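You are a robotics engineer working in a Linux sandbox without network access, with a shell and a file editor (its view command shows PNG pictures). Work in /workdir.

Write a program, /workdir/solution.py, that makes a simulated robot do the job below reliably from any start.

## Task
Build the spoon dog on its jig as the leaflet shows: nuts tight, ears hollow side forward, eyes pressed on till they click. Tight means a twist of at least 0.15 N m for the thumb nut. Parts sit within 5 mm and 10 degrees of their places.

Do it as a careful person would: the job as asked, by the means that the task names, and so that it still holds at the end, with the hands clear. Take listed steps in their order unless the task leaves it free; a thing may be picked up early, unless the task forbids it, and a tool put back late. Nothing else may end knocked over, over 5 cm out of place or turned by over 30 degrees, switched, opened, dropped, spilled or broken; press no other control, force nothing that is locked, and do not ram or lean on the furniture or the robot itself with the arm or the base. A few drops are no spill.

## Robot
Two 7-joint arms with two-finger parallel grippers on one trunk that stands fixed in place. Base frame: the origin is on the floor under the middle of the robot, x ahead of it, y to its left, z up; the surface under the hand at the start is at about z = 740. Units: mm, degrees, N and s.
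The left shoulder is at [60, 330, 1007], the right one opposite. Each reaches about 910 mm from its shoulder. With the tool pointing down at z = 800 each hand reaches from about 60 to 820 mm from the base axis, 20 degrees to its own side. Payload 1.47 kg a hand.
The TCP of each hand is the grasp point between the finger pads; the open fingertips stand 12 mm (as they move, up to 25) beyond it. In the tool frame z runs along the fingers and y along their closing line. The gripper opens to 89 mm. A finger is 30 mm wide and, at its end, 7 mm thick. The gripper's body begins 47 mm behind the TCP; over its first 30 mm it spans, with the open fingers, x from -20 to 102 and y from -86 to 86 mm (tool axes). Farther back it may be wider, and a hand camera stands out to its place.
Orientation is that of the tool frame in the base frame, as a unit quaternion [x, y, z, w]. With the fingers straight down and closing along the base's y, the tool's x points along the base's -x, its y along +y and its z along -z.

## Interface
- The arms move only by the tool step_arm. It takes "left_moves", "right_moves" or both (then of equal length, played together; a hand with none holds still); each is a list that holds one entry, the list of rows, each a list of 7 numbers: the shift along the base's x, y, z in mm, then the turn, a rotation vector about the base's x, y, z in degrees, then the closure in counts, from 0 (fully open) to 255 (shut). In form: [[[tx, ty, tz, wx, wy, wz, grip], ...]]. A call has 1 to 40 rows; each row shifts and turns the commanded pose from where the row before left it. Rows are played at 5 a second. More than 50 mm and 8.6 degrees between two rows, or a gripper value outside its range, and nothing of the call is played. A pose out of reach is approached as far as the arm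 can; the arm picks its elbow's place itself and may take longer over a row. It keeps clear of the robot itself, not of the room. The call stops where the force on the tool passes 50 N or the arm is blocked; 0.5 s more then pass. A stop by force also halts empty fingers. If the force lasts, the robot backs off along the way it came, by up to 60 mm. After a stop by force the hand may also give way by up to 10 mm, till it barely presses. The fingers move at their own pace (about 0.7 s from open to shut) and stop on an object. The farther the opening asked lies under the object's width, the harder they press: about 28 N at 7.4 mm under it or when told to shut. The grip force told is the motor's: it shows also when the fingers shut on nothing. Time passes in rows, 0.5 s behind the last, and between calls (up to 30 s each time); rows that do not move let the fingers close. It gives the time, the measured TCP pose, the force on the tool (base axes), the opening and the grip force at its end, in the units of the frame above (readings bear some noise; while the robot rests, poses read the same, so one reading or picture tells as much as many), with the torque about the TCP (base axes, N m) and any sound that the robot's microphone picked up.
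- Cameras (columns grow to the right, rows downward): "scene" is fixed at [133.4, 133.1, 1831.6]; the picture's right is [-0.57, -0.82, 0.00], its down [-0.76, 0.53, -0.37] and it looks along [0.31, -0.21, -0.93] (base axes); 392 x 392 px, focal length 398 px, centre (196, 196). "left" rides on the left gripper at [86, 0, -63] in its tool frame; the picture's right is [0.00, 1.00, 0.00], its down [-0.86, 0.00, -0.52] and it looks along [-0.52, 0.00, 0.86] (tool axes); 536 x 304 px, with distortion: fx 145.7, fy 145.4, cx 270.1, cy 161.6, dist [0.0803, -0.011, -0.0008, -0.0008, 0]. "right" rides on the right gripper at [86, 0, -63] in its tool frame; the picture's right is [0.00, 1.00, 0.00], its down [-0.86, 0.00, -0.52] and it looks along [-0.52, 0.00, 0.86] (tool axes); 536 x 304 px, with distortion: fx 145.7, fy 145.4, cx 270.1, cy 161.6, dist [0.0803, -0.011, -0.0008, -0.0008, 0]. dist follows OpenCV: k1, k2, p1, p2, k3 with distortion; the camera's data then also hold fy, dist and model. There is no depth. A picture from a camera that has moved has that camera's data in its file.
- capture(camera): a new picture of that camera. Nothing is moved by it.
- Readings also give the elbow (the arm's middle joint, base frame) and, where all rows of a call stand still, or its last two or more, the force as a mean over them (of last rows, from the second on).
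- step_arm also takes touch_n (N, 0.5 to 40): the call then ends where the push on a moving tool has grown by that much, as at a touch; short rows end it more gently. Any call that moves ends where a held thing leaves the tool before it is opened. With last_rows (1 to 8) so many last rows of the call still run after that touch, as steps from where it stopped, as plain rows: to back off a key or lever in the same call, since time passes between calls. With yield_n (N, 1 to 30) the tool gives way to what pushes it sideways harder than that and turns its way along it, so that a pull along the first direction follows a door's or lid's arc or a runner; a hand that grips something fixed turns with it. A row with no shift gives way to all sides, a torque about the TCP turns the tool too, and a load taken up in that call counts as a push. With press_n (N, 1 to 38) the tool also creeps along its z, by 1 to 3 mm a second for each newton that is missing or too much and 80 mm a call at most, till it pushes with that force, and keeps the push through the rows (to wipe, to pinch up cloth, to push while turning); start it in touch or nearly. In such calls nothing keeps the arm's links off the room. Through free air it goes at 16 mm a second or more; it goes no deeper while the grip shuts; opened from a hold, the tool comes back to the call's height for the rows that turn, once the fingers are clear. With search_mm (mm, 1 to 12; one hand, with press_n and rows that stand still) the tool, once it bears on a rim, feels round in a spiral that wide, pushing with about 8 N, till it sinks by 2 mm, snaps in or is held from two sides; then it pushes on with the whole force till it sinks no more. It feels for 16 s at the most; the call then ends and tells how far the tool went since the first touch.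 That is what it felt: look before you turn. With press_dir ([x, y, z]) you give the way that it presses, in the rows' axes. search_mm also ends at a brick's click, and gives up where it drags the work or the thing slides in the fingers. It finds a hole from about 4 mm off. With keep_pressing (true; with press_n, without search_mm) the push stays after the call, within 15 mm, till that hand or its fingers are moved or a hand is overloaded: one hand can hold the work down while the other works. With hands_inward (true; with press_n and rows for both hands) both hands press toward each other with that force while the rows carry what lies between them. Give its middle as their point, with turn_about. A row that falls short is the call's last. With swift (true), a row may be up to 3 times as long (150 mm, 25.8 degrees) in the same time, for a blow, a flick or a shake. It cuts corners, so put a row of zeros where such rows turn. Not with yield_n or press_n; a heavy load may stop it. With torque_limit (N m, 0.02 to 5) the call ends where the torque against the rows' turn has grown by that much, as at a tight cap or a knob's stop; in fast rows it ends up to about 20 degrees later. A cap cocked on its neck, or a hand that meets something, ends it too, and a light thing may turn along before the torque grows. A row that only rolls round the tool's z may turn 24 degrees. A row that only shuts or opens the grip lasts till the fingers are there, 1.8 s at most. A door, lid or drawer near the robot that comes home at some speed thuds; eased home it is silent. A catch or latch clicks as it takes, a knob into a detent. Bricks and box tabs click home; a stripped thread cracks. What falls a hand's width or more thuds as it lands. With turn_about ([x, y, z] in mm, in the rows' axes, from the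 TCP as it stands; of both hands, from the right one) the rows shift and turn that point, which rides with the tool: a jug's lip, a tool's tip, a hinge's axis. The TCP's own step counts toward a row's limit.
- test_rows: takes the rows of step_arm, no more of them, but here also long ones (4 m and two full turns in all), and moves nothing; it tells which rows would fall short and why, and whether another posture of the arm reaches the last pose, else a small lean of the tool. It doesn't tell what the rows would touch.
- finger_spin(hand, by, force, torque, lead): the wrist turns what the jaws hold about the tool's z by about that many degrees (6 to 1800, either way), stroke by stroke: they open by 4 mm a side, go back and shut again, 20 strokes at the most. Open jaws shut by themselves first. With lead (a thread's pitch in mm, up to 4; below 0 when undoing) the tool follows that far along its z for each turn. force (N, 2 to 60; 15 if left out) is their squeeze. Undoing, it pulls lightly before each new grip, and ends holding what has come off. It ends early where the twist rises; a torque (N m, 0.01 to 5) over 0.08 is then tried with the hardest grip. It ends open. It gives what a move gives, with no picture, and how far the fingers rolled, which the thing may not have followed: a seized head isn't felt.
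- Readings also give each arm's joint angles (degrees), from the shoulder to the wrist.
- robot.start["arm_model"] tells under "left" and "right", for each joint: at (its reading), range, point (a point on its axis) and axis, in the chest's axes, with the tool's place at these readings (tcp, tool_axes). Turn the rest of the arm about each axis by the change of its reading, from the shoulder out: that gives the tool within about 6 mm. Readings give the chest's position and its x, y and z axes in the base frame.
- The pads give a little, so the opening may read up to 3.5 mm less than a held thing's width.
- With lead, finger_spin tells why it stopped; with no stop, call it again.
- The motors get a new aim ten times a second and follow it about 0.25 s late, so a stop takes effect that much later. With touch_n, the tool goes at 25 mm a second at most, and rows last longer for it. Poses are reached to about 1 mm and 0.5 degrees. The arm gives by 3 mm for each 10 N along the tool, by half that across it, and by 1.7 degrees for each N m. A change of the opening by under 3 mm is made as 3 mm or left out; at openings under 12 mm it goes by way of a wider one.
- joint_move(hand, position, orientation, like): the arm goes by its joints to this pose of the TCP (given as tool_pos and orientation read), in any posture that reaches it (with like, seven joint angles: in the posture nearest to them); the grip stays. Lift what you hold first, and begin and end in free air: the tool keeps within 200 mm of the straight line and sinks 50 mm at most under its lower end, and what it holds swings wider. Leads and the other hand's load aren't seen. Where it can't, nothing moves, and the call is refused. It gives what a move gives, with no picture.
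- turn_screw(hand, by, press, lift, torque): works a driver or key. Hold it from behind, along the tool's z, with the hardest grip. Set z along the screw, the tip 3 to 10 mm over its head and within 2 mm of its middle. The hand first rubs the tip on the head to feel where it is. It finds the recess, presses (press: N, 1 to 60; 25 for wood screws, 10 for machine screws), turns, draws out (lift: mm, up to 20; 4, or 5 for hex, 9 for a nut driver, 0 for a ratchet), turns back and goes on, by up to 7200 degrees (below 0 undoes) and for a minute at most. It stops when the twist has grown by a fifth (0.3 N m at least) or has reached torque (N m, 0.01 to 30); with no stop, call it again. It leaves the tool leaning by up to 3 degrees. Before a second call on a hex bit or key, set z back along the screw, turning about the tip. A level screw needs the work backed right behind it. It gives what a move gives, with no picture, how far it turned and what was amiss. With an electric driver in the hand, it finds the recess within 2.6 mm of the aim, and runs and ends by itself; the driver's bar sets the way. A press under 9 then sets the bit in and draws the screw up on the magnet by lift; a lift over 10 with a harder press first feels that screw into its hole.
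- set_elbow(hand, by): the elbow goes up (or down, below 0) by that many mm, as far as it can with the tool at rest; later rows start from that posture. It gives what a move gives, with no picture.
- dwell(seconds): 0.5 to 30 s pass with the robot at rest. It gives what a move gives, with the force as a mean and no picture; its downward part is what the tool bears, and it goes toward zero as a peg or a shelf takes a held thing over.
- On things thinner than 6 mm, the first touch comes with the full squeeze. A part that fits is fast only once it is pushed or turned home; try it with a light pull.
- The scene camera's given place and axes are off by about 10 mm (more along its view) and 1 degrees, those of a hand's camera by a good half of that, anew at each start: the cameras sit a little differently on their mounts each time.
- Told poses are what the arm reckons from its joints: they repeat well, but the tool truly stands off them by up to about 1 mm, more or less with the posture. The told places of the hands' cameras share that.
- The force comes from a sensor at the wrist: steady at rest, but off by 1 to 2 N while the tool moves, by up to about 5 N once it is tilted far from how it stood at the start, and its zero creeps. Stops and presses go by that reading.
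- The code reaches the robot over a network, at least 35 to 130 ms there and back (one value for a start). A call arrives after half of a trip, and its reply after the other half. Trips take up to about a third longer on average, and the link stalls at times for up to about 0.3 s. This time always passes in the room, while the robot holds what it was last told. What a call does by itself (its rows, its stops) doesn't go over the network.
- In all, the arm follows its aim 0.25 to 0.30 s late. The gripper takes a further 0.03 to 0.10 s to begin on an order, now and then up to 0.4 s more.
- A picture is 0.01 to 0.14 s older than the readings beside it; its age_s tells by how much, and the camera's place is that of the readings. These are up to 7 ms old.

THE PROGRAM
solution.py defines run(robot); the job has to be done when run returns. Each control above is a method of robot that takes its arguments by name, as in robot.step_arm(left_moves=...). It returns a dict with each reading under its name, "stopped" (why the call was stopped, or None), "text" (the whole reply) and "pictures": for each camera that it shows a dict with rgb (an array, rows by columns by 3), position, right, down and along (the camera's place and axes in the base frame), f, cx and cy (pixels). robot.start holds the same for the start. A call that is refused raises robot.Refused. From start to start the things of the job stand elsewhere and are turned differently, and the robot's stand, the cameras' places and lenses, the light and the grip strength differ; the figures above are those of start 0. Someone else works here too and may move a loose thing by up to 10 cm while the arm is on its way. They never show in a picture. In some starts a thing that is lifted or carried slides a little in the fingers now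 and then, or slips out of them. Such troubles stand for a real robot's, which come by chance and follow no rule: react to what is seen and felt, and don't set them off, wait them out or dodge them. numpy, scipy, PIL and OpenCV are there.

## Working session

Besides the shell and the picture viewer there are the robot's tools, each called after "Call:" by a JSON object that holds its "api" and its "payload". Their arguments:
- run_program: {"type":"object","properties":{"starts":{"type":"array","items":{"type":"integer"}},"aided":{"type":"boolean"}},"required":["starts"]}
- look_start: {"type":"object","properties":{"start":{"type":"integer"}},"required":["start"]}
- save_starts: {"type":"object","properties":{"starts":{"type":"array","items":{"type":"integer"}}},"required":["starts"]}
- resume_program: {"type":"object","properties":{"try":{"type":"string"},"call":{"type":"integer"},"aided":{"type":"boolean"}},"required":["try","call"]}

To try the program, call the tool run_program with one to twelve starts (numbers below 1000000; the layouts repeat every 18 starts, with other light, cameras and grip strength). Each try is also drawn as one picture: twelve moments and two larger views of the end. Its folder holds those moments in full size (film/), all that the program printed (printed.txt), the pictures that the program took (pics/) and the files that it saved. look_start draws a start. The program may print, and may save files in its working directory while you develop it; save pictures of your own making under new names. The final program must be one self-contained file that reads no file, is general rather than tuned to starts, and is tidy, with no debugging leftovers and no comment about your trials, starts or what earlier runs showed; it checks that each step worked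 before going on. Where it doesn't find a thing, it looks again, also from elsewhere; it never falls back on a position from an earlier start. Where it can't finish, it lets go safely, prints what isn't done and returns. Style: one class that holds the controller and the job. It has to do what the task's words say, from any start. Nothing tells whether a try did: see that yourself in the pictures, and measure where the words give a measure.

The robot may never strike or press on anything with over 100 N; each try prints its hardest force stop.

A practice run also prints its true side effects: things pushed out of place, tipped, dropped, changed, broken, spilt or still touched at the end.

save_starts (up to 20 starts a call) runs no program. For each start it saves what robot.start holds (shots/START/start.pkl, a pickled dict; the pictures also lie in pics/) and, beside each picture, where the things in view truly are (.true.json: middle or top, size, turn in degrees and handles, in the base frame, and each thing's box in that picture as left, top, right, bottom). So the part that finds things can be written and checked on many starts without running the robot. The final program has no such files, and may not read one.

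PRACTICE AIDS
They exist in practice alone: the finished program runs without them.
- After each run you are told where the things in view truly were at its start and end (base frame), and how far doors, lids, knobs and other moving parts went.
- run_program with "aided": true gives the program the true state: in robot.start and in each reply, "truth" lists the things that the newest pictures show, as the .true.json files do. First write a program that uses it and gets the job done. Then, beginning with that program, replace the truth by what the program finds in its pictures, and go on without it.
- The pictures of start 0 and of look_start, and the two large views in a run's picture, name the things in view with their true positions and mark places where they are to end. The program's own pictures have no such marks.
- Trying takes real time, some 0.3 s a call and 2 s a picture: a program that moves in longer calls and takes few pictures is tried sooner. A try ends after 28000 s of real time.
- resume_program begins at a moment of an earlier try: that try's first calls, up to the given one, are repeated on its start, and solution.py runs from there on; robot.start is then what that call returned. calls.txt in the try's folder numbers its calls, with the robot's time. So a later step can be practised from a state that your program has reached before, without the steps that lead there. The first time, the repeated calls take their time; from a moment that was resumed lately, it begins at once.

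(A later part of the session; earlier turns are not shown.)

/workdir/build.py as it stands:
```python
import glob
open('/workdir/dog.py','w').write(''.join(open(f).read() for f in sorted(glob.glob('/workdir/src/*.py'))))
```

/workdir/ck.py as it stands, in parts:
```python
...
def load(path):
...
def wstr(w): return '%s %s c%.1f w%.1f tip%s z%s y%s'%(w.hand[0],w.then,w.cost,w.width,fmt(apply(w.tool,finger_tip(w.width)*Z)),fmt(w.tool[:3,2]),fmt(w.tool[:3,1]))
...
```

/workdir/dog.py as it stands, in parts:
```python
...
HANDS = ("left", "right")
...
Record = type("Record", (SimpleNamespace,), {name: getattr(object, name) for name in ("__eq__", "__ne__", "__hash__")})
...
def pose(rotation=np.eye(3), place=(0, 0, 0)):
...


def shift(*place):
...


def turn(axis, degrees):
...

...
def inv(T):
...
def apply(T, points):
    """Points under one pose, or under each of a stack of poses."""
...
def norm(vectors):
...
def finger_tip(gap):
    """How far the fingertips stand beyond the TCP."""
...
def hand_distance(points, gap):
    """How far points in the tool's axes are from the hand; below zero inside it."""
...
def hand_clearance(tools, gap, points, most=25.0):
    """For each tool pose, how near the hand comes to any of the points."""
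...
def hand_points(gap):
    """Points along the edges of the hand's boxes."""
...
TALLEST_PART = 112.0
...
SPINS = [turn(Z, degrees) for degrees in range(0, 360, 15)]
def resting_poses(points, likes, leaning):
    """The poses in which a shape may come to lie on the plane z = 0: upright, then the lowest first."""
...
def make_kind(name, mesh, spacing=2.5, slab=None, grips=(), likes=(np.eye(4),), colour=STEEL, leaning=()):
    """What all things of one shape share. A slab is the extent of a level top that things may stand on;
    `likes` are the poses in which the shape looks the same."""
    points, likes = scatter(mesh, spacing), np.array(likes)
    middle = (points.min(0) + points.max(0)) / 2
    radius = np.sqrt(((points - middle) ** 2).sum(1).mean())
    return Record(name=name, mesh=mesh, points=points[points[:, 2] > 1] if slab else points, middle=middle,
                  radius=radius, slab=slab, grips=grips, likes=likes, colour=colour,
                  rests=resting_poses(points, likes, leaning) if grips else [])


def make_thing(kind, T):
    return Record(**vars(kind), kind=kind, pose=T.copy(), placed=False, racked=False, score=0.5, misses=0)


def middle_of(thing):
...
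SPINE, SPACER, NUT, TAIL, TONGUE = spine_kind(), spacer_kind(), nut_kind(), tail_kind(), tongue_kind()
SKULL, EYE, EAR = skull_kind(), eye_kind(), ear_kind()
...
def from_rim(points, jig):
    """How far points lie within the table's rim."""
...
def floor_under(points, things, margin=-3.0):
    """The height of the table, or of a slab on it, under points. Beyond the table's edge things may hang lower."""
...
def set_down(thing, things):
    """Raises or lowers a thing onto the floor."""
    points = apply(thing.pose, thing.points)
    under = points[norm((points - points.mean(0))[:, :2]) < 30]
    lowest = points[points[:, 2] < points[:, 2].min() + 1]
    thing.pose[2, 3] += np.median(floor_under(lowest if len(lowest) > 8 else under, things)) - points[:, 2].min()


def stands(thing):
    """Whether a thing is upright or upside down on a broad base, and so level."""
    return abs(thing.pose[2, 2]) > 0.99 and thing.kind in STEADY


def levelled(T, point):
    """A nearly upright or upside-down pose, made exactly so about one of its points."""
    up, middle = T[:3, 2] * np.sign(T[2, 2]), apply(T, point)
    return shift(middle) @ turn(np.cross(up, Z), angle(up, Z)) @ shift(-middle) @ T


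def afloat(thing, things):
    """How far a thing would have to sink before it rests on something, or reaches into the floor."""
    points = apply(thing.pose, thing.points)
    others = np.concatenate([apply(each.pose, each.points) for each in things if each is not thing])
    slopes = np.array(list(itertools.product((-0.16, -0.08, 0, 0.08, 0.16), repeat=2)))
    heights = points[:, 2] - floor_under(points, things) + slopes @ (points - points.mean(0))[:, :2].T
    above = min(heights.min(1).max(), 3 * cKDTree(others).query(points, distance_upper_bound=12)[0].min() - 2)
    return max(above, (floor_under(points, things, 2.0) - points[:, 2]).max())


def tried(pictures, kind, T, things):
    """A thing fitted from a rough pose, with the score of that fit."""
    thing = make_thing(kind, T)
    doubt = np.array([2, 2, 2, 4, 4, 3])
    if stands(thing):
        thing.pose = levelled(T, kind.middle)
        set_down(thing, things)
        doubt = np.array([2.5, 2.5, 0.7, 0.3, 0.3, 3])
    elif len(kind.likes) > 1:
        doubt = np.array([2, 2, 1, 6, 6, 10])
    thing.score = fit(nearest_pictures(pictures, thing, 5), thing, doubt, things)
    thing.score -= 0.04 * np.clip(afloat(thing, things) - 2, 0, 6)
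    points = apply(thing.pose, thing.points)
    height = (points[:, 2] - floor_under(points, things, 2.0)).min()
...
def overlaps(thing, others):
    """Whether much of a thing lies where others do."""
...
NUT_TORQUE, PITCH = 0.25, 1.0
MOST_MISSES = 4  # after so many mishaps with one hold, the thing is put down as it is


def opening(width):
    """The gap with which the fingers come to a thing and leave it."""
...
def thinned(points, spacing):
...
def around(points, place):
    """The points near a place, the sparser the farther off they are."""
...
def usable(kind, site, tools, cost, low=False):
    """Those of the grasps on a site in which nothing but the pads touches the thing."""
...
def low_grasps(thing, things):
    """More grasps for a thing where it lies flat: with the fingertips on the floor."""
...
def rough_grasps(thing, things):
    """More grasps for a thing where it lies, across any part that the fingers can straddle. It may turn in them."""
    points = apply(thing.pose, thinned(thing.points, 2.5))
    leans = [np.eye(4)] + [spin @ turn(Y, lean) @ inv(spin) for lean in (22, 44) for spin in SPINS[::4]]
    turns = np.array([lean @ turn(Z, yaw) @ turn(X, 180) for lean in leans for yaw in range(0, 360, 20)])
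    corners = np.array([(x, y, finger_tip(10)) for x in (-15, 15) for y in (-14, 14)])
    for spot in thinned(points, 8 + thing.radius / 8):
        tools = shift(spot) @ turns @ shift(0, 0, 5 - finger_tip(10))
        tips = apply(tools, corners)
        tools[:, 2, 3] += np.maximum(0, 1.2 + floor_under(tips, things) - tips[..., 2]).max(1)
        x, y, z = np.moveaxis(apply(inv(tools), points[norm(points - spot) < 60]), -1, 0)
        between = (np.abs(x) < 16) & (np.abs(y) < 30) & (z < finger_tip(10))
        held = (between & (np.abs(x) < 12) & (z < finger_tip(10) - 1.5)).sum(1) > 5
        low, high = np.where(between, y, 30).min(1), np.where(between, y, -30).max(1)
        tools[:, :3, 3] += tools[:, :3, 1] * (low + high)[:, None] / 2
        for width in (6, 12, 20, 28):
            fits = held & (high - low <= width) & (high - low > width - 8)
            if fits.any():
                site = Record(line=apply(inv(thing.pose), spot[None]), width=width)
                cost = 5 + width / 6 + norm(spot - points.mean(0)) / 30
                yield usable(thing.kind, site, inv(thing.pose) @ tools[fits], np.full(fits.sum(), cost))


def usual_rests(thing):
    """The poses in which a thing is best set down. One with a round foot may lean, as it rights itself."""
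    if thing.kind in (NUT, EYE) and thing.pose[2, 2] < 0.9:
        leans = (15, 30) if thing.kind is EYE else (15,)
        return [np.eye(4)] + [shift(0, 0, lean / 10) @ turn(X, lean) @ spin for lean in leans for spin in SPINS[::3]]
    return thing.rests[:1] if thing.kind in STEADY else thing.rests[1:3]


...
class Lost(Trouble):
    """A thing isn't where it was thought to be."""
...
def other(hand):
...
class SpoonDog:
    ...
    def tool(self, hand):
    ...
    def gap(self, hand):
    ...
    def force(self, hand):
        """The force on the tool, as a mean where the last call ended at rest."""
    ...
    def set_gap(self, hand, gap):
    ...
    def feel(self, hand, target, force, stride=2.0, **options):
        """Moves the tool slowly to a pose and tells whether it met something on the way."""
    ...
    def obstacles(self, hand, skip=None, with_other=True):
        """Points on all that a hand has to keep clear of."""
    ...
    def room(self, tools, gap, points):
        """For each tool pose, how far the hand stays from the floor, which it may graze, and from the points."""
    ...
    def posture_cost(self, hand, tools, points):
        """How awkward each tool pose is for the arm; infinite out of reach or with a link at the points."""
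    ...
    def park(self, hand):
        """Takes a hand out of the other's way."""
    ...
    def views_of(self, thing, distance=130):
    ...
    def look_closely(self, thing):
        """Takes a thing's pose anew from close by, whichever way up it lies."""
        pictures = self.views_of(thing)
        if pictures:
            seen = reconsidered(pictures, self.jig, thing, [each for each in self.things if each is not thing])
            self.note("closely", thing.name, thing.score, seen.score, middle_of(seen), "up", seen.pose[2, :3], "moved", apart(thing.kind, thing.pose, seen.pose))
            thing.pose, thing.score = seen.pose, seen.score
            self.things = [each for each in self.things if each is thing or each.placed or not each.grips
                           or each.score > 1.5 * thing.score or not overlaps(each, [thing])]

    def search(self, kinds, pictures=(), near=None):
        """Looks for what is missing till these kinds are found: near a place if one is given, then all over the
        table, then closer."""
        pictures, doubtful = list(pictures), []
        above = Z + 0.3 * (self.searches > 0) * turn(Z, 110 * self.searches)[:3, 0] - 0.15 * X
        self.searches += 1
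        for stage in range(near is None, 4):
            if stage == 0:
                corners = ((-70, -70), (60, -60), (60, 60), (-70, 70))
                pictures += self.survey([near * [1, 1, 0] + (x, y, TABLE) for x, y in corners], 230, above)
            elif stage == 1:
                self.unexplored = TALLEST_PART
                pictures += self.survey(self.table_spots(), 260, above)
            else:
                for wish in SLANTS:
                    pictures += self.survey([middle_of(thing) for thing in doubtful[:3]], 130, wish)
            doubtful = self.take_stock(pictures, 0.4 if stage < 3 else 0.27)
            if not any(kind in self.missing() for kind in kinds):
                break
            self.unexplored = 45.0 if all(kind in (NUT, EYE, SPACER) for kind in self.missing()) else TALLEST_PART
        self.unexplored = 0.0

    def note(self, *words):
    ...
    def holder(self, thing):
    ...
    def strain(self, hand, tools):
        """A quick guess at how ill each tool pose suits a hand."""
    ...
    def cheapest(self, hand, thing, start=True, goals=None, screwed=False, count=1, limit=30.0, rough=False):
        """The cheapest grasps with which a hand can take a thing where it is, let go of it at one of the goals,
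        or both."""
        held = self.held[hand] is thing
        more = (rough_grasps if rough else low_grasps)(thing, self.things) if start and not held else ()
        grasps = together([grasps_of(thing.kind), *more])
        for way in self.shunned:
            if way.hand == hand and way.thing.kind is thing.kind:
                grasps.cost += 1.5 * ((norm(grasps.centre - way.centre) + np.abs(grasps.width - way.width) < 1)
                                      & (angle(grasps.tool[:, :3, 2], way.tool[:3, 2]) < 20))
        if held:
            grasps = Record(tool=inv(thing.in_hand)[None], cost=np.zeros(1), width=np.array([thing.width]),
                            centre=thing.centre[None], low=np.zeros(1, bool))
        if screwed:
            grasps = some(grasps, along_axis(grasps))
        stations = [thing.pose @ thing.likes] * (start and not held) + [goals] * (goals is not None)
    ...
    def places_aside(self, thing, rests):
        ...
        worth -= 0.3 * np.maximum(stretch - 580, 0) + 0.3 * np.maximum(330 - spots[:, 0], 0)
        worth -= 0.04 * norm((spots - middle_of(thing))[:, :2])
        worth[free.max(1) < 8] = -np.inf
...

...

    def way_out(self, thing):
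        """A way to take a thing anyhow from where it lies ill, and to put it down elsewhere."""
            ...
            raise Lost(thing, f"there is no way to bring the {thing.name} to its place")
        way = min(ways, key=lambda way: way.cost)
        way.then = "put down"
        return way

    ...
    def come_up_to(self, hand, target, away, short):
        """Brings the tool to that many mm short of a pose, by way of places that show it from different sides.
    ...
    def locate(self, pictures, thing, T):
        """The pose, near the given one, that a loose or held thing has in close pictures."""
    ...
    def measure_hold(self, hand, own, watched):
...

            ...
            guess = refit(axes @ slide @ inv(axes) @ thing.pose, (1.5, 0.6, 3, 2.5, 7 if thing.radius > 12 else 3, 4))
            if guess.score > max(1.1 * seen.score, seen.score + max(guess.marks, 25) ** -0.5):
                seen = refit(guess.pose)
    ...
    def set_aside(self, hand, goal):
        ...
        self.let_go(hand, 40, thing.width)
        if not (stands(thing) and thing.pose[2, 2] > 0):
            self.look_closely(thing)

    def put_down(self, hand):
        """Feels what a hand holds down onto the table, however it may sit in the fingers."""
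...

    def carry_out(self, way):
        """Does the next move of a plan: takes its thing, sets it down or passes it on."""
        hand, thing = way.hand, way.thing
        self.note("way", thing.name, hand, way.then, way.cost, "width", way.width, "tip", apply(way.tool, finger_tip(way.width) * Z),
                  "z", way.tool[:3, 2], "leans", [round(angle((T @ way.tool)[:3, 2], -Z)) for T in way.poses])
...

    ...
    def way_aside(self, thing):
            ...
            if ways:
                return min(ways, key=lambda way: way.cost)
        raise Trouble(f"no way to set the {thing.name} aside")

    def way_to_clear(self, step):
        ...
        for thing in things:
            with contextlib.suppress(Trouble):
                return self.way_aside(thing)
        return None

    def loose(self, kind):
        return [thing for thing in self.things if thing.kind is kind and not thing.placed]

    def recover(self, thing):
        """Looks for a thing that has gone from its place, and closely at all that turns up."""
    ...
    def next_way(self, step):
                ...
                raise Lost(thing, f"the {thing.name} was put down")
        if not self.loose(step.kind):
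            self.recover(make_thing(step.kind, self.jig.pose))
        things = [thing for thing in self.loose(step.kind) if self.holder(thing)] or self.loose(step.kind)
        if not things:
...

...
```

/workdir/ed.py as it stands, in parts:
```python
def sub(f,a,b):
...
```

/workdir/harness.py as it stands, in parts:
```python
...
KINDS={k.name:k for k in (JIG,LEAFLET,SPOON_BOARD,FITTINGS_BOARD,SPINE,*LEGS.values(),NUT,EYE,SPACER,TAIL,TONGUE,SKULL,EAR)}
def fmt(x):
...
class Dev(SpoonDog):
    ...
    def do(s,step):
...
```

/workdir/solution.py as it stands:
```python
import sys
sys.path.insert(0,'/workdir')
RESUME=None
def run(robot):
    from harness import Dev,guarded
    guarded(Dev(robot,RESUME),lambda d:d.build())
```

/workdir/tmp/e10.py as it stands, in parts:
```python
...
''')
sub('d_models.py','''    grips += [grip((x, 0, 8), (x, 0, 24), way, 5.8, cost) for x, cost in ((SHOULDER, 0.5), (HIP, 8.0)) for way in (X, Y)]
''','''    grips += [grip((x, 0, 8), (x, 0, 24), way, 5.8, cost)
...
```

```bash
cd /workdir && W=190 X="agree\|elbow\|route\|board\|watch\|peck\|tight" ./lg 035_start58 1185 200 | sed -n '1,48p' | grep -v "absent\|^.*found ()" | cut -c1-170; grep -B6 -A3 "met something" runs/035_start55/log.txt | sed 's/ t[0-9]* c[0-9]*//' | cut -c1-170
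```

```text
[1186 p359] at grasp ear [-0.1 0.1 -0.6]
[1187 p359] closed 7.10 for 7.00 (0.30 1.30 0.20)
[1187 p359] lift 0 8.87 8.87 12.00
[1188 p359] --- mount
[1189 p359] heard thud
[1189 p359] stopped step_arm stopped in row 9 (left hand): the held thing left the tool; the commanded pose is now the measured one
[1190 p359] TROUBLE the ear slipped out of the fingers
[1198 p363] found ((ear 0.82 [529 60.0 747]))
[1204 p366] closely ear 0.82 0.85 [529 59.4 744] up [-1.0 0.0 0.2] moved 12.05
[1204 p366]    truth [-0.8 -0.6 0.7] tilt 81.30 81
[1204 p366] way ear left mount 0.29 width 7.00 tip [1.9 -0.0 30.0] z [0.0 -0.0 -1.0] leans (6 0)
[1211 p369] locate ear 0.65 was 0.65 [1.5 0.7 -0.3 2.0 -0.5 0.7]
[1213 p369] at grasp ear [0.2 0.2 0.0]
[1214 p369] closed 7.10 for 7.00 (0.20 0.50 -0.70)
[1214 p369] lift 0 8.16 8.16 12.00
[1215 p369] --- mount
[1221 p372] align skull 0.67 638 [0.0 -1.7 -0.0 0.8 0.3 0.7]
[1226 p374] in hand ear 0 0 0.62 238 [1.0 -0.0 -0.9] [0.2 -1.2 2.7]
[1226 p374]    truth [-0.5 -0.2 -0.1] tilt 1.06 1
[1229 p374]   in after 1 left ear [0.2 -0.1 3.1]
[1230 p374]   down [0.3 -0.4 0.5] True (0.20 0.40 0.10)
[1236 p376] inspect left ear 0.68 149 [-0.0 -1.1 -0.7] [-1.0 0.1 2.9]
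[1236 p376] ===== right ear
[1236 p376] way ear right put down 10.20 width 12.00 tip [-0.5 -8.0 42.2] z [1.0 0.2 0.2] leans (22)
[1244 p379] locate ear 0.74 was 0.85 [0.0 -0.0 -0.7 0.2 0.5 2.4]
[1246 p379] at grasp ear [0.2 1.1 -1.9]
[1247 p379] closed 0.00 for 12.00 (-0.90 0.70 1.60)
[1249 p379] TROUBLE the fingers didn't close on the ear
[1258 p383] found ((ear 0.79 [541 61.0 743]))
[1264 p386] closely ear 0.79 0.83 [541 60.9 744] up [-1.0 0.0 0.2] moved 0.89
[1264 p386]    truth [-0.2 -0.1 0.7] tilt 81.34 81
[1264 p386] way ear right put down 9.25 width 6.00 tip [-3.2 -10.8 28.0] z [0.9 0.2 -0.4] leans (22)
[1274 p389] locate ear 0.78 was 0.83 [-0.7 -0.3 -2.0 -0.4 1.7 1.4]
[1276 p389] at grasp ear [0.3 -1.1 -1.2]
[1277 p389] closed 0.00 for 6.00 (-0.40 0.10 2.50)
[1279 p389] TROUBLE the fingers didn't close on the ear
[1288 p393] found ((ear 0.75 [539 65.0 749]))
[1294 p396] closely ear 0.75 0.86 [542 64.6 745] up [-0.9 0.4 0.1] moved 12.52
[1294 p396]    truth [-0.4 -0.4 0.8] tilt 81.73 82
[1294 p396] way ear left put down 10.32 width 20.00 tip [-1.1 0.6 47.1] z [0.8 -0.4 -0.5] leans (22)
[1303 p399] locate ear 0.85 was 0.86 [0.5 0.8 -0.5 0.8 0.3 -1.1]
[1305 p399] at grasp ear [-0.2 0.1 0.8]
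[1306 p399] stopped step_arm stopped in row 1 (left hand): the held thing left the tool; the commanded pose is now the measured one
[1306 p399] closed 0.00 for 20.00 (0.10 0.00 0.20)
[1308 p399] TROUBLE the fingers didn't close on the ear
[1317 p403] found ((ear 0.81 [537 70.0 744]))
[1324 p406] closely ear 0.81 0.86 [537 69.6 744] up [-1.0 0.0 0.2] moved 0.82
[1324 p406]    truth [-0.0 -0.4 0.8] tilt 81.22 81
[601 p178] closely tail 0.49 0.66 [498 -6.9 749] up [-1.0 0.0 0.2] moved 9.40
[601 p178]    truth [-0.3 -0.9 0.7] tilt 80.20 81
[601 p178] TROUBLE the tail has come off
[601 p178] way tail right set down 19.72 width 13.70 tip [27.2 -0.0 79.6] z [1.0 -0.0 -0.2] leans (0 11)
[608 p181] locate tail 0.57 was 0.66 [-0.3 0.0 -1.8 1.2 -1.2 3.9]
[610 p181] at grasp tail [0.5 0.1 -3.9]
[611 p181] TROUBLE the fingers met something at the tail
[611 p181] tight right 2.72 [0.0 38.3] 138.95
[621 p185] board fittings board 3.01 0.58 0.65
[621 p185] found ((tail 0.71 [498 -8.0 751]))
--
[630 p187] elbow right [-45.5 92.7 34.6] [-19.4 41.0 5.8] [0.0 -1.6 0.3]
[632 p188] closely tail 0.71 0.66 [497 -7.9 749] up [-1.0 0.1 0.2] moved 2.31
[632 p188]    truth [-0.7 -1.9 1.2] tilt 80.91 81
[632 p188] way tail right set down 22.10 width 13.70 tip [27.3 -0.1 79.7] z [1.0 -0.1 -0.2] leans (0 12)
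[638 p191] locate tail 0.58 was 0.66 [-1.0 -0.8 -1.8 -1.8 -0.2 -2.8]
[640 p191] at grasp tail [-0.1 1.1 -3.7]
[641 p191] TROUBLE the fingers met something at the tail
[641 p191] tight right 4.60 [0.0 32.0] 350.79
[651 p195] board fittings board 1.86 0.61 0.68
[651 p195] found ((tail 0.73 [498 -7.0 749]))
```

```bash
cd /workdir && export OPENBLAS_NUM_THREADS=1 OMP_NUM_THREADS=1 && ./py tmp/v2.py 035_start58 529,60,745 50 3 364 365 366; cp tmp/v.png tmp/va.png;  ./py tmp/v2.py 035_start55 498,-7,749 70 2.14 177 179 180; ./py - <<'E'
import cv2,numpy as np
a=cv2.imread('tmp/va.png');b=cv2.imread('tmp/v.png'); w=min(a.shape[1],b.shape[1]); cv2.imwrite('tmp/v.png',np.vstack([a[:,:w],b[:,:w]]))
E
cat > tmp/r7.py <<'E'
from ck import *
import sys,time
d=load(sys.argv[1]); th=d.loose(KINDS[sys.argv[2]])[0]
print(fmt(middle_of(th)),fmt(th.pose[:3,0]),fmt(th.pose[:3,2]))
for site in th.grips:
    line=apply(th.pose,site.line); print(site.width,fmt(th.pose[:3,:3]@site.closing),fmt(line[:,2]-floor_under(line,d.things)))
print([len(g.cost) for g in low_grasps(th,d.things)])
for hand in HANDS: print(hand,[wstr(w) for w in d.cheapest(hand,th,count=2,limit=100)])
E
./py tmp/r7.py runs/035_start58/c1236.pkl ear; ./py tmp/r7.py runs/035_start55/c601.pkl tail; grep -A12 "^\[6[4-9][0-9].*met something" runs/035_start55/log.txt | grep "way\|TROUBLE\|closed" | cut -c1-150
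```

```text
[529 59.4 744] [-0.0 -0.2 -1.0] [-0.0 -1.0 0.2]
7.0 [-0.0 -0.2 -1.0] [4.2 4.4 4.6 4.8 5.0 5.2 5.3 5.5 5.7]
26.0 [1.0 -0.0 0.0] [6.7 6.8 7.0 7.1 7.3 7.4 7.6 7.7 7.9]
2.2 [-0.0 -0.2 -1.0] [1.4 1.6 1.8 2.0 2.2 2.4 2.6 2.9 3.1]
6.2 [1.0 -0.0 0.0] [1.2 1.5 1.7 1.9 2.1 2.3 2.5 2.7 2.9]
[4]
left []
right []
[498 -6.9 749] [-0.1 -0.1 -1.0] [-0.6 -0.8 0.2]
2.6 [-0.1 -0.1 -1.0] [0.9 1.3 1.6 2.0 2.3 2.6 3.0 3.3 3.7]
13.7 [0.8 -0.6 0.0] [1.1 1.2 1.3 1.4 1.5 1.6 1.8 1.9 2.0]
2.2 [-0.1 -0.1 -1.0] [2.4 2.7 3.0 3.3 3.6 3.9 4.2 4.5 4.8]
2.4 [0.3 0.3 -0.9] [0.5 11.5 10.6 9.7 8.8 7.9 7.0 6.1 5.1]
6.0 [0.8 -0.6 0.0] [2.1 2.4 2.7 2.9 3.2 3.5 3.8 4.0 4.3]
[10, 10]
left ['l mount c5.2 w13.7 tip[26.5 -0.0 75.2] z[1.0 -0.0 -0.2] y[-0.0 -1.0 0.0]', 'l mount c5.2 w13.7 tip[26.5 -0.0 75.2] z[1.0 -0.0 -0.2] y[0.0 1.0 -0.0]']
right ['r mount c5.2 w13.7 tip[26.5 -0.0 75.2] z[1.0 -0.0 -0.2] y[0.0 1.0 -0.0]', 'r mount c5.6 w13.7 tip[27.2 -0.0 79.6] z[1.0 -0.0 -0.2] y[0.0 1.0 -0.0]']
[641 t1577 c169 p191] TROUBLE the fingers met something at the tail
[662 t1628 c179 p198] way tail left set down 21.93 width 13.70 tip [27.1 -0.0 79.7] z [1.0 -0.0 -0.2] leans (0 12)
[674 t1654 c179 p201] closed 13.60 for 13.70 (-1.20 -0.40 0.00)
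```

View /workdir/tmp/v.png

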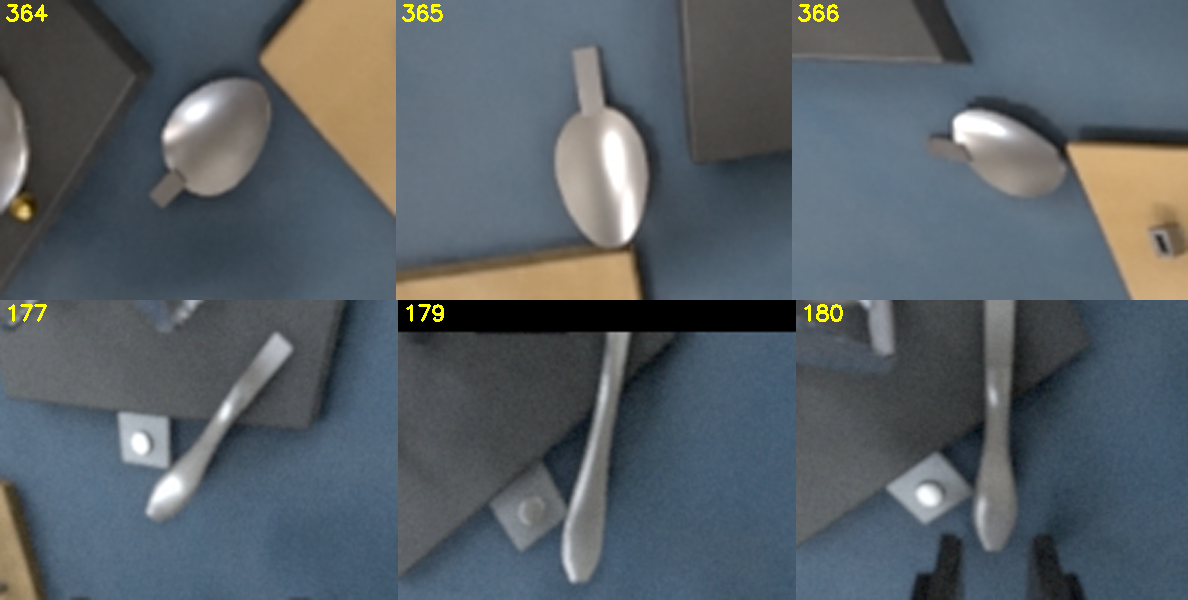

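```bash
cd /workdir && export OPENBLAS_NUM_THREADS=1 OMP_NUM_THREADS=1 && cat ed.py && cat > tmp/e15.py <<'E'
from ed import *
# jig's tabs are obstacles
sub('d_models','''    return Record(name=name, mesh=mesh, points=points[points[:, 2] > 1] if slab else points, middle=middle,
                  radius=radius, slab=slab, grips=grips, likes=likes, colour=colour,
                  rests=resting_poses(points, likes, leaning) if grips else [])''',
'''    if slab:
        points = points[(points[:, 2] > 1) | (points[:, 0] < slab[0][0] - 1) | (points[:, 0] > slab[0][1] + 1)]
    return Record(name=name, mesh=mesh, points=points, middle=middle, radius=radius, slab=slab, grips=grips,
                  likes=likes, colour=colour, rests=resting_poses(points, likes, leaning) if grips else [])''')
sub('d_models','''colour=colour, rests=resting''','''colour=colour, rests=resting''')
sub('d_models','''placed=False, racked=False, score=0.5, misses=0)''','''placed=False, racked=False, examined=False, score=0.5,
                  misses=0)''')
# rough grasps: wedges cost more
sub('g_grasp','''MOST_MISSES = 4  # after so many mishaps with one hold, the thing is put down as it is
''','''MOST_MISSES = 4  # after so many mishaps with one hold, the thing is put down as it is
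DOWNWARD = np.array([spin @ turn(Y, lean) @ inv(spin) @ turn(Z, yaw) @ turn(X, 180) for lean in (0, 22, 44)
                     for spin in SPINS[::3 if lean else 24] for yaw in range(0, 360, 20)])
''')
between('g_grasp','''    points = apply(thing.pose, thinned(thing.points, 2.5))
    leans = [np.eye(4)]''','''def usual_rests''','''    points = apply(thing.pose, thing.points)
    corners = np.array([(x, y, finger_tip(10)) for x in (-15, 15) for y in (-14, 14)])
    for spot in thinned(points, 8 + thing.radius / 8):
        tools = shift(spot) @ DOWNWARD @ shift(0, 0, 5 - finger_tip(10))
        tips = apply(tools, corners)
        tools[:, 2, 3] += np.maximum(0, 1.2 + floor_under(tips, things) - tips[..., 2]).max(1)
        x, y, z = np.moveaxis(apply(inv(tools), points[norm(points - spot) < 60]), -1, 0)
        between = (np.abs(x) < 16) & (np.abs(y) < 30) & (z < finger_tip(10))
        held = between & (np.abs(x) < 12) & (z < finger_tip(10) - 1.5)
        low, high = np.where(between, y, 30).min(1), np.where(between, y, -30).max(1)
        wedge = high - low - np.where(held, y, -30).max(1) + np.where(held, y, 30).min(1)
        tools[:, :3, 3] += tools[:, :3, 1] * (low + high)[:, None] / 2
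        for width in (6, 12, 20, 28):
            fits = (held.sum(1) > 8) & (high - low <= width) & (high - low > width - 8)
            if fits.any():
                site = Record(line=apply(inv(thing.pose), spot[None]), width=width)
                cost = 5 + width / 6 + norm(spot - points.mean(0)) / 30 + wedge[fits]
                yield usable(thing.kind, site, inv(thing.pose) @ tools[fits], cost)


def pushing_poses(own, way, floor):
    """Tool poses in which the shut fingers' tips are about to push a thing's points that way along the floor,
    and how ill they do it."""
    across, centre, top = np.cross(Z, way), own.mean(0), own[:, 2].max()
    turns = DOWNWARD[DOWNWARD[:, :3, 2] @ way > -0.4] @ shift(0, 0, -finger_tip(0))
    turns[:, 2, 3] += floor - apply(turns, hand_points(0))[..., 2].min(1)
    offsets = [(side, height) for side in (0, -9, 9) for height in (1.5, 5, 13.5) if floor + height < max(top - 3, floor + 2)]
    tools = np.concatenate([shift(centre * [1, 1, 0] + side * across + height * Z) @ turns for side, height in offsets])
    backs = np.arange(((centre - own) @ way).max() + 24, 0, -2.0)
    touches = np.array([hand_clearance(shift(-back * way) @ tools, 0, own, 1.0) < 0.5 for back in backs])
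    tools[:, :3, 3] -= backs[touches.argmax(0), None] * way
    distance = hand_distance(apply(inv(tools), own).reshape(-1, 3), 0).reshape(len(tools), -1)
    nearest = distance < distance.min(1, keepdims=True) + 0.8
    askew = nearest @ ((own - centre) @ across) / nearest.sum(1) / (own @ across).std()
    cost = (askew / 0.6) ** 2 + np.repeat(np.abs(offsets) @ [0.03, 0.04], len(turns))
    fine = touches.any(0) & ~touches[0] & (cost < 2.5)
    return tools[fine], cost[fine]


''')
between('i_plan','''    def way_out(self, thing):''','''        way = min(ways, key=lambda way: way.cost)
        way.then = "put down"''','''    def free_run(self, own, way, points):
        """How far a thing's points can be pushed that way before they meet a step, the points or the table's rim."""
        moved = own + np.arange(0, 55, 3)[:, None, None] * way
        stuck = (cKDTree(points).query(moved, distance_upper_bound=3)[0] < 2.5) | (from_rim(moved, self.jig) < 60)
        stuck = (stuck | (moved[..., 2] < floor_under(moved, self.things, -1.0) - 1)).sum(1)
        return 3 * np.append(stuck > np.minimum.accumulate(stuck) + 3, True).argmax() - 3

    def strokes(self, thing, way):
        """For each hand the best stroke with which its shut fingers push a thing that way."""
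        own = apply(thing.pose, thinned(thing.points, 2.5))
        points = self.obstacles(HANDS[0], thing, with_other=False)
        run, near = self.free_run(own, way, points), around(points, middle_of(thing) + 15 * way)
        if run < 9:
            return
        tools, cost = pushing_poses(own, way, floor_under(own[None, own[:, 2].argmin()], self.things, 0.0)[0])
        starts, free, lengths = shift(-5 * way) @ tools, np.argsort(cost), np.zeros(len(tools))
        for back in (0, 12, 25, 45):
            free = free[self.room(starts[free] @ shift(0, 0, -back), 0, near) > 1.8][:400]
        for length in range(0, run + 1, 3):
            free = free[self.room(shift(length * way) @ tools[free], 0, near) > 1.8]
            lengths[free] = length
        free = np.flatnonzero(lengths >= 9)
        for hand in HANDS if len(free) else ():
            total = cost[free] - lengths[free] / 12 + self.strain(hand, tools[free])
            for poses in (tools[free], starts[free] @ shift(0, 0, -45)):
                total += self.posture_cost(hand, poses, thinned(points, 12.0))[0] / 2
            if np.isfinite(total).any():
                at = free[total.argmin()]
                yield Record(hand=hand, thing=thing, then="nudge", cost=total.min(), start=starts[at],
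                             move=lengths[at] * way, push=(lengths[at] + 5) * way)

    def nudges(self, thing):
        """Ways to push a small thing along the floor, the cheaper the better it can be taken where it ends."""
        tried = sum(way.then == "nudge" and way.thing.kind is thing.kind for way in self.shunned)
        ground = cKDTree(self.obstacles(HANDS[0], thing, with_other=False)[:, :2])
        for spin in SPINS[tried % 2::2] if thing.radius < 30 and tried < 8 else ():
            way = min(self.strokes(thing, spin[:3, 0]), key=lambda way: way.cost, default=None)
            if way:
                before, thing.pose = thing.pose, shift(way.move) @ thing.pose
                grasps = [each.cost for hand in HANDS for each in self.cheapest(hand, thing, limit=10.0)]
                way.cost += 5 + 0.5 * tried + 0.6 * min(grasps, default=15.0)
                way.cost -= min(ground.query(middle_of(thing)[:2])[0], 50) / 20
                thing.pose = before
                yield way

    def way_out(self, thing):
        """A way to push a thing from where it lies ill, or to take it anyhow and put it down elsewhere."""
        ways = [way for hand in HANDS if not self.holder(thing) for way in self.cheapest(hand, thing, rough=True)]
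        for way in ways:
            way.then = "put down"
        if not self.holder(thing) and all(way.cost > 6 for way in ways):
            ways += self.nudges(thing)
        if not ways:
            raise Lost(thing, f"there is no way to bring the {thing.name} to its place")
''')
sub('i_plan','''        way = min(ways, key=lambda way: way.cost)
        way.then = "put down"
        return way''','''        return min(ways, key=lambda way: way.cost)''')
sub('i_plan','''            if way.hand == hand and way.thing.kind is thing.kind:''','''            if way.hand == hand and way.thing.kind is thing.kind and way.then != "nudge":''')
sub('i_plan','''        worth -= 0.04 * norm((spots - middle_of(thing))[:, :2])''','''        worth -= 0.04 * norm((spots - middle_of(thing))[:, :2]) + 0.25 * np.maximum(130 - from_rim(spots, self.jig), 0)''')
sub('j_job','''    def carry_out(self, way):
        """Does the next move of a plan: takes its thing, sets it down or passes it on."""
        hand, thing = way.hand, way.thing
''','''    def shake_out(self, hand):
        """Opens shut fingers low over the table: a small thing that has slipped may lie behind their pads."""
        self.held[hand] = thing = make_thing(EYE, self.tool(hand))
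        thing.in_hand, thing.gap, thing.width = shift(0, 0, finger_tip(0) - 12), 0.0, 60.0
        try:
            self.put_down(hand)
        finally:
            self.held[hand] = None

    def nudge(self, way):
        """Pushes a thing along the floor with the shut fingers' tips."""
        hand, thing = way.hand, way.thing
        self.note("nudge", thing.name, hand, way.cost, way.move, "z", way.start[:3, 2], "x", way.start[:3, 0])
        self.set_gap(hand, 0.0)
        seen = self.locate(self.come_up_to(hand, way.start, -way.start[:3, 2], 30), thing, thing.pose)
        start = shift(((apply(seen, thing.middle) - middle_of(thing)) * [1, 1, 0]).clip(-2, 2)) @ way.start
        self.line(hand, start @ shift(0, 0, -22), stride=5.0)
        if not self.feel(hand, start @ shift(0, 0, -4), 3.0, 3.0):
            met = self.feel(hand, shift(0, 0, -2.5) @ start, 3.0, 1.0)
            start = shift(0, 0, 1.5) @ self.tool(hand) if met else start
            self.line(hand, start, stride=1.0)
            self.note("  at start", met, self.tool(hand)[:3, 3] - way.start[:3, 3])
            self.feel(hand, shift(way.push) @ start, 4.0, 3.0)
            self.note("  pushed", self.tool(hand)[:3, 3] - start[:3, 3], self.force(hand))
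            thing.pose = shift(self.tool(hand)[:3, 3] - start[:3, 3]) @ thing.pose
            self.feel(hand, start, 4.0, 4.0)
        self.line(hand, self.tool(hand) @ shift(0, 0, -45), stride=6.0)
        self.set_gap(hand, 6.0)
        raise Lost(thing, f"the {thing.name} had to be pushed from where it lay")

    def carry_out(self, way):
        """Does the next move of a plan: pushes its thing, takes it, sets it down or passes it on."""
        hand, thing = way.hand, way.thing
        if way.then == "nudge":
            self.park(other(hand))
            return self.nudge(way)
''')
sub('j_job','''            if guess.score > max(1.1 * seen.score, seen.score + max(guess.marks, 25) ** -0.5):''',
'''            if guess.score > max((1.3 if swing else 1.1) * seen.score, seen.score + max(guess.marks, 25) ** -0.5):''')
sub('j_job','''        if not (stands(thing) and thing.pose[2, 2] > 0):
            self.look_closely(thing)''','''        if thing.misses or not (stands(thing) and thing.pose[2, 2] > 0):
            self.look_closely(thing)''')
sub('j_job','''            with contextlib.suppress(Trouble):
                return self.way_aside(thing)
        return None''','''            with contextlib.suppress(Trouble):
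                return self.way_aside(thing)
            ways = [] if self.holder(thing) else list(self.nudges(thing))
            if ways:
                return min(ways, key=lambda way: way.cost)
        return None''')
sub('j_job','''        if not self.loose(step.kind):
            self.recover(make_thing(step.kind, self.jig.pose))
''','''        for thing in self.loose(step.kind) if not any(self.held.values()) else ():
            upside_down = thing.kind in (NUT, EYE) and thing.pose[2, 2] < 0.9
            if (thing.score < 0.55 or upside_down) and not (thing.racked or thing.examined):
                self.look_closely(thing)
        if not self.loose(step.kind):
            self.recover(make_thing(step.kind, self.jig.pose))
''')
sub('h_robot','''        """Takes a thing's pose anew from close by, whichever way up it lies."""
        pictures = self.views_of(thing)
''','''        """Takes a thing's pose anew from close by, whichever way up it lies, and forgets it if it isn't there."""
        pictures, thing.examined = self.views_of(thing), True
''')
sub('h_robot','''            self.things = [each for each in self.things if each is thing or each.placed or not each.grips
                           or each.score > 1.5 * thing.score or not overlaps(each, [thing])]
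''','''            self.things = [each for each in self.things if each is thing or each.placed or not each.grips
                           or each.score > 1.5 * thing.score or not overlaps(each, [thing])]
            if thing.score < 0.25 and thing in self.things:
                self.things.remove(thing)
''')
sub('h_robot','''            elif stage == 1:
                self.unexplored = TALLEST_PART
''','''            elif stage == 1:
                for hand in [hand for hand in HANDS if self.gap(hand) < 1 and not any(self.held.values())]:
                    with contextlib.suppress(Trouble):
                        self.shake_out(hand)
                self.unexplored = TALLEST_PART
''')
E
./py tmp/e15.py && python3 build.py && cat > tmp/r8.py <<'E'
from ck import *
import sys,time
for ck,kind,idx in eval(sys.argv[1]):
    d=load('runs/'+ck); th=d.loose(KINDS[kind])[idx]
    print('==',ck,kind,fmt(middle_of(th)),fmt(th.pose[:3,2]))
    t=time.time(); ws=[w for h in HANDS for w in d.cheapest(h,th,rough=True)]; print([wstr(w) for w in ws],round(time.time()-t,1))
    t=time.time()
    for w in sorted(d.nudges(th),key=lambda w:w.cost)[:5]: print('  ',w.hand,round(w.cost,1),fmt(w.move),'z',fmt(w.start[:3,2]),'x',fmt(w.start[:3,0]),'low',round(apply(w.start,hand_points(0))[:,2].min(),1))
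    print('  time',round(time.time()-t,1))
E
ls runs/035_start59/*.pkl | sed 's#runs/035_start59/c##g;s/.pkl//' | sort -n | tail -6 | tr '\n' ' '
./py tmp/r8.py "[('035_start58/c665.pkl','nut',0),('035_start58/c695.pkl','nut',0),('035_start58/c1236.pkl','ear',0),('035_start61/c86.pkl','eye',1),('035_start61/c729.pkl','eye',0)]"
```

```text
def sub(f,a,b):
    f='/workdir/src/'+f; s=open(f).read(); assert s.count(a)==1,(f,s.count(a),a); open(f,'w').write(s.replace(a,b))
def between(f,a,b,new):
    f='/workdir/src/'+f; s=open(f).read(); i=s.index(a); j=s.index(b,i+1) if b else len(s); open(f,'w').write(s[:i]+new+s[j:])
852 864 887 894 915 964 Traceback (most recent call last):
  File "/workdir/tmp/e15.py", line 3, in <module>
    sub('d_models','''    return Record(name=name, mesh=mesh, points=points[points[:, 2] > 1] if slab else points, middle=middle,
    ~~~^^^^^^^^^^^^^^^^^^^^^^^^^^^^^^^^^^^^^^^^^^^^^^^^^^^^^^^^^^^^^^^^^^^^^^^^^^^^^^^^^^^^^^^^^^^^^^^^^^^^^^^^^^^^^^^^^^^^^^^^^^
                      radius=radius, slab=slab, grips=grips, likes=likes, colour=colour,
                      ^^^^^^^^^^^^^^^^^^^^^^^^^^^^^^^^^^^^^^^^^^^^^^^^^^^^^^^^^^^^^^^^^^
    ...<3 lines>...
        return Record(name=name, mesh=mesh, points=points, middle=middle, radius=radius, slab=slab, grips=grips,
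        ^^^^^^^^^^^^^^^^^^^^^^^^^^^^^^^^^^^^^^^^^^^^^^^^^^^^^^^^^^^^^^^^^^^^^^^^^^^^^^^^^^^^^^^^^^^^^^^^^^^^^^^^
                      likes=likes, colour=colour, rests=resting_poses(points, likes, leaning) if grips else [])''')
                      ^^^^^^^^^^^^^^^^^^^^^^^^^^^^^^^^^^^^^^^^^^^^^^^^^^^^^^^^^^^^^^^^^^^^^^^^^^^^^^^^^^^^^^^^^^^^^
  File "/workdir/ed.py", line 2, in sub
    f='/workdir/src/'+f; s=open(f).read(); assert s.count(a)==1,(f,s.count(a),a); open(f,'w').write(s.replace(a,b))
                           ~~~~^^^
FileNotFoundError: [Errno 2] No such file or directory: '/workdir/src/d_models'
python3.13: can't open file '/workdir/tmp/r8.py': [Errno 2] No such file or directory
```

```bash
cd /workdir && export OPENBLAS_NUM_THREADS=1 OMP_NUM_THREADS=1 && sed -i "s#f='/workdir/src/'+f;#f='/workdir/src/'+f.removesuffix('.py')+'.py';#" ed.py && ./py tmp/e15.py && python3 build.py && cat > tmp/r8.py <<'E'
from ck import *
import sys,time
for ck,kind,idx in eval(sys.argv[1]):
    d=load('runs/'+ck); th=d.loose(KINDS[kind])[idx]
    print('==',ck,kind,fmt(middle_of(th)),fmt(th.pose[:3,2]))
    t=time.time(); ws=[w for h in HANDS for w in d.cheapest(h,th,rough=True)]; print([wstr(w) for w in ws],round(time.time()-t,1))
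    t=time.time()
    for w in sorted(d.nudges(th),key=lambda w:w.cost)[:5]: print('  ',w.hand,round(w.cost,1),fmt(w.move),'z',fmt(w.start[:3,2]),'x',fmt(w.start[:3,0]),'low',round(apply(w.start,hand_points(0))[:,2].min(),1))
    print('  time',round(time.time()-t,1))
E
./py tmp/r8.py "[('035_start58/c665.pkl','nut',0),('035_start58/c695.pkl','nut',0),('035_start58/c1236.pkl','ear',0),('035_start61/c86.pkl','eye',1),('035_start61/c729.pkl','eye',0),('035_start59/c915.pkl','ear',-1)]"
```

```text
== 035_start58/c665.pkl nut [698 74.7 751] [0.3 0.8 0.4]
['l mount c10.0 w20.0 tip[-6.1 12.0 8.5] z[-0.4 -0.8 -0.5] y[0.6 0.2 -0.7]', 'r mount c11.3 w28.0 tip[-1.9 8.1 20.8] z[-0.3 -0.9 0.3] y[0.9 -0.2 0.5]'] 6.4
   left 1.3 [-0.0 -54.0 0.0] z [-0.0 -0.4 -0.9] x [-0.2 -0.9 0.4] low 753.5
   left 5.4 [13.5 -23.4 0.0] z [-0.0 -0.4 -0.9] x [0.2 -0.9 0.4] low 753.5
   right 8.6 [23.4 -13.5 0.0] z [0.0 0.4 -0.9] x [0.5 0.8 0.3] low 753.5
   right 10.8 [0.0 54.0 0.0] z [0.0 0.7 -0.7] x [-0.9 -0.2 -0.2] low 753.5
   right 11.1 [24.0 41.6 0.0] z [0.0 0.4 -0.9] x [0.5 0.8 0.3] low 753.5
  time 15.3
== 035_start58/c695.pkl nut [697 60.9 749] [0.0 0.0 1.0]
['r mount c11.0 w28.0 tip[-8.4 2.8 12.6] z[-0.3 -0.3 -0.9] y[-0.3 -0.9 0.3]'] 7.0
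   left 1.5 [-0.0 -54.0 0.0] z [0.0 -0.0 -1.0] x [0.2 1.0 0.0] low 745.0
   right 3.0 [27.0 -46.8 0.0] z [-0.0 0.4 -0.9] x [0.5 -0.8 -0.3] low 753.5
   right 5.7 [26.0 15.0 0.0] z [-0.0 0.4 -0.9] x [0.2 -0.9 -0.4] low 745.0
   right 6.2 [30.0 0.0 0.0] z [0.0 0.4 -0.9] x [-0.2 0.9 0.4] low 753.5
   right 9.1 [28.6 -16.5 0.0] z [-0.0 0.4 -0.9] x [-0.8 -0.6 -0.2] low 753.5
  time 16.4
== 035_start58/c1236.pkl ear [529 59.4 744] [-0.0 -1.0 0.2]
['l mount c12.6 w6.0 tip[-2.5 -16.4 30.3] z[0.9 -0.0 -0.5] y[0.3 -0.8 0.5]', 'r mount c12.7 w6.0 tip[-2.5 -16.4 30.3] z[0.9 -0.0 -0.5] y[0.3 -0.8 0.5]'] 3.7
   right 0.5 [-46.8 27.0 0.0] z [0.3 0.3 -0.9] x [-0.2 1.0 0.2] low 745.0
   left 0.5 [-27.0 46.8 0.0] z [0.3 -0.3 -0.9] x [0.5 -0.8 0.4] low 741.5
   right 2.6 [-54.0 0.0 0.0] z [0.0 0.7 -0.7] x [-0.2 0.7 0.7] low 745.0
   left 5.5 [-7.8 -4.5 0.0] z [0.0 0.7 -0.7] x [0.2 0.7 0.7] low 745.0
   right 5.5 [15.6 -9.0 0.0] z [-0.0 -0.0 -1.0] x [0.9 -0.3 0.0] low 741.5
  time 11.6
== 035_start61/c86.pkl eye [519 78.7 758] [-0.0 0.0 1.0]
['l mount c9.2 w12.0 tip[4.6 -0.0 7.6] z[0.4 -0.0 -0.9] y[0.0 1.0 0.0]', 'r mount c9.2 w12.0 tip[4.6 -0.0 7.6] z[0.4 -0.0 -0.9] y[0.0 1.0 0.0]'] 3.7
   left 0.1 [-54.0 0.0 0.0] z [-0.0 0.4 -0.9] x [0.2 -0.9 -0.4] low 756.2
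   left 0.2 [54.0 0.0 0.0] z [-0.0 0.4 -0.9] x [-0.2 -0.9 -0.4] low 756.2
   left 0.4 [-46.8 -27.0 0.0] z [-0.3 0.3 -0.9] x [0.5 -0.8 -0.4] low 752.7
   right 0.6 [46.8 -27.0 0.0] z [0.3 0.3 -0.9] x [0.5 0.8 0.4] low 752.7
   right 1.5 [27.0 -46.8 0.0] z [0.3 0.3 -0.9] x [0.7 0.6 0.4] low 752.7
  time 14.4
== 035_start61/c729.pkl eye [532 75.1 758] [0.4 -0.0 -0.9]
[] 4.9
   left 13.5 [4.5 7.8 0.0] z [-0.3 0.3 -0.9] x [0.7 -0.6 -0.4] low 753.1
   right 14.1 [0.0 15.0 0.0] z [-0.5 0.5 -0.7] x [-0.3 -0.9 -0.4] low 753.1
   right 15.2 [7.8 4.5 0.0] z [-0.5 0.5 -0.7] x [-0.0 0.8 0.6] low 753.1
  time 9.0
== 035_start59/c915.pkl ear [527 120 757] [0.8 0.6 0.1]
[] 2.5
   right 2.6 [-27.0 46.8 0.0] z [0.7 0.0 -0.7] x [-0.6 0.6 -0.5] low 756.6
   right 5.7 [0.0 54.0 0.0] z [0.7 0.0 -0.7] x [-0.6 -0.6 -0.5] low 756.6
   right 13.3 [12.0 20.8 0.0] z [0.5 0.5 -0.7] x [-0.7 0.7 -0.1] low 756.6
   right 13.8 [7.8 4.5 0.0] z [0.4 0.0 -0.9] x [-0.9 0.0 -0.4] low 753.1
  time 9.3
```

```bash
cd /workdir && export OPENBLAS_NUM_THREADS=1 OMP_NUM_THREADS=1 && cat > tmp/e16.py <<'E'
from ed import *
sub('i_plan','''                before, thing.pose = thing.pose, shift(way.move) @ thing.pose
''','''                before, thing.pose = thing.pose, shift(way.move) @ thing.pose
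                set_down(thing, self.things)
''')
E
./py tmp/e16.py; cat rs tmp/mk.sh; cat > tmp/x6.py <<'E'
from harness import *
def go(d,mode):
    "do the next `mode` open steps only"
    try:
        for step in [s for s in d.steps if not s.thing][:mode]: d.do(step)
    except Trouble: d.note('STOPPED',traceback.format_exc())
E
python3 build.py; bash tmp/mk.sh x6 035_start58/c695 1; cat solution.py
```

```text
#!/bin/bash
# rs RUN CALL : build and point solution.py at that checkpoint (no args: from the start)
cd /workdir; python3 build.py; cp tmp/sol_dev.py solution.py
if [ -z "$1" ]; then sed -i "s|^RESUME=.*|RESUME=None|" solution.py; else ls runs/$1/c$2.pkl && sed -i "s|^RESUME=.*|RESUME='/workdir/runs/$1/c$2.pkl'|" solution.py; fi
#!/bin/bash
# mk.sh module checkpoint mode
cat > /workdir/solution.py <<EOT
import sys
sys.path.insert(0,'/workdir'); sys.path.insert(0,'/workdir/tmp')
RESUME='/workdir/runs/$2.pkl'
def run(robot):
    from harness import Dev,guarded
    import $1
    guarded(Dev(robot,RESUME),lambda d:$1.go(d,'$3'))
EOT
import sys
sys.path.insert(0,'/workdir'); sys.path.insert(0,'/workdir/tmp')
RESUME='/workdir/runs/035_start58/c695.pkl'
def run(robot):
    from harness import Dev,guarded
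    import x6
    guarded(Dev(robot,RESUME),lambda d:x6.go(d,'1'))
```

```bash
cd /workdir && sed -i 's/\[:mode\]/[:int(mode)]/' tmp/x6.py
```

```text
(no output)
```

Call:
{"api": "resume_program", "payload": {"try": "035_start58", "call": 695, "aided": true}}

```text
start 58: the program ran to its end; ended at 2095 s after 106 calls; force stops 0; side effects: none; picture: runs/036_start58/film.png
truly, at the start (base frame, mm): spoon spine middle [756.0, 534.0, 761.0], turned -161.0 degrees; spoon tongue middle [561.0, 476.0, 768.0], turned -87.0 degrees; spoon skull middle [466.0, 459.0, 779.0], turned -87.0 degrees; right hind leg middle [594.0, -98.0, 791.0], turned -91.0 degrees; left hind leg middle [704.0, -95.0, 795.0], turned 7.0 degrees; right front leg middle [877.0, -126.0, 791.0], turned 154.0 degrees; left front leg middle [653.0, -219.0, 795.0], turned 92.0 degrees; spoon ear middle [505.0, -4.0, 780.0], turned -90.0 degrees; spoon ear middle [504.0, -54.0, 780.0], turned -90.0 degrees; spoon tail middle [504.0, -116.0, 793.0], turned -90.0 degrees; spacer ring middle [503.0, -160.0, 759.0], turned -90.0 degrees; spacer ring middle [503.0, -205.0, 759.0], turned -90.0 degrees; thumb nut middle [457.0, 259.0, 749.0], turned 26.0 degrees; thumb nut middle [692.0, 33.0, 752.0], turned -166.0 degrees; thumb nut middle [436.0, 131.0, 749.0], turned -151.0 degrees; fittings board middle [474.0, -99.0, 750.0], turned -90.0 degrees
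truly, at the end (base frame, mm): spoon spine middle [620.0, 205.0, 869.0], turned -90.0 degrees; spoon tongue middle [620.0, 311.0, 884.0], turned -90.0 degrees; spoon skull middle [621.0, 295.0, 895.0], turned -91.0 degrees; right hind leg middle [641.0, 123.0, 803.0], turned -88.0 degrees; left hind leg middle [597.0, 120.0, 807.0], turned -87.0 degrees; right front leg middle [644.0, 233.0, 803.0], turned -94.0 degrees; left front leg middle [599.0, 235.0, 807.0], turned -91.0 degrees; spoon ear middle [505.0, -6.0, 780.0], turned -91.0 degrees; spoon ear middle [504.0, -56.0, 780.0], turned -91.0 degrees; spoon tail middle [620.0, 67.0, 886.0], turned -90.0 degrees; spacer ring middle [619.0, 103.0, 865.0], turned 52.0 degrees; spacer ring middle [620.0, 203.0, 865.0], turned 119.0 degrees; thumb nut middle [620.0, 103.0, 877.0], turned 123.0 degrees; thumb nut middle [620.0, 257.0, 907.0], turned -145.0 degrees; thumb nut middle [620.0, 203.0, 877.0], turned -68.0 degrees; bead eye middle [496.0, 76.0, 746.0], turned -174.0 degrees
At the neck nut: the nut had to be pushed from where it lay.
```

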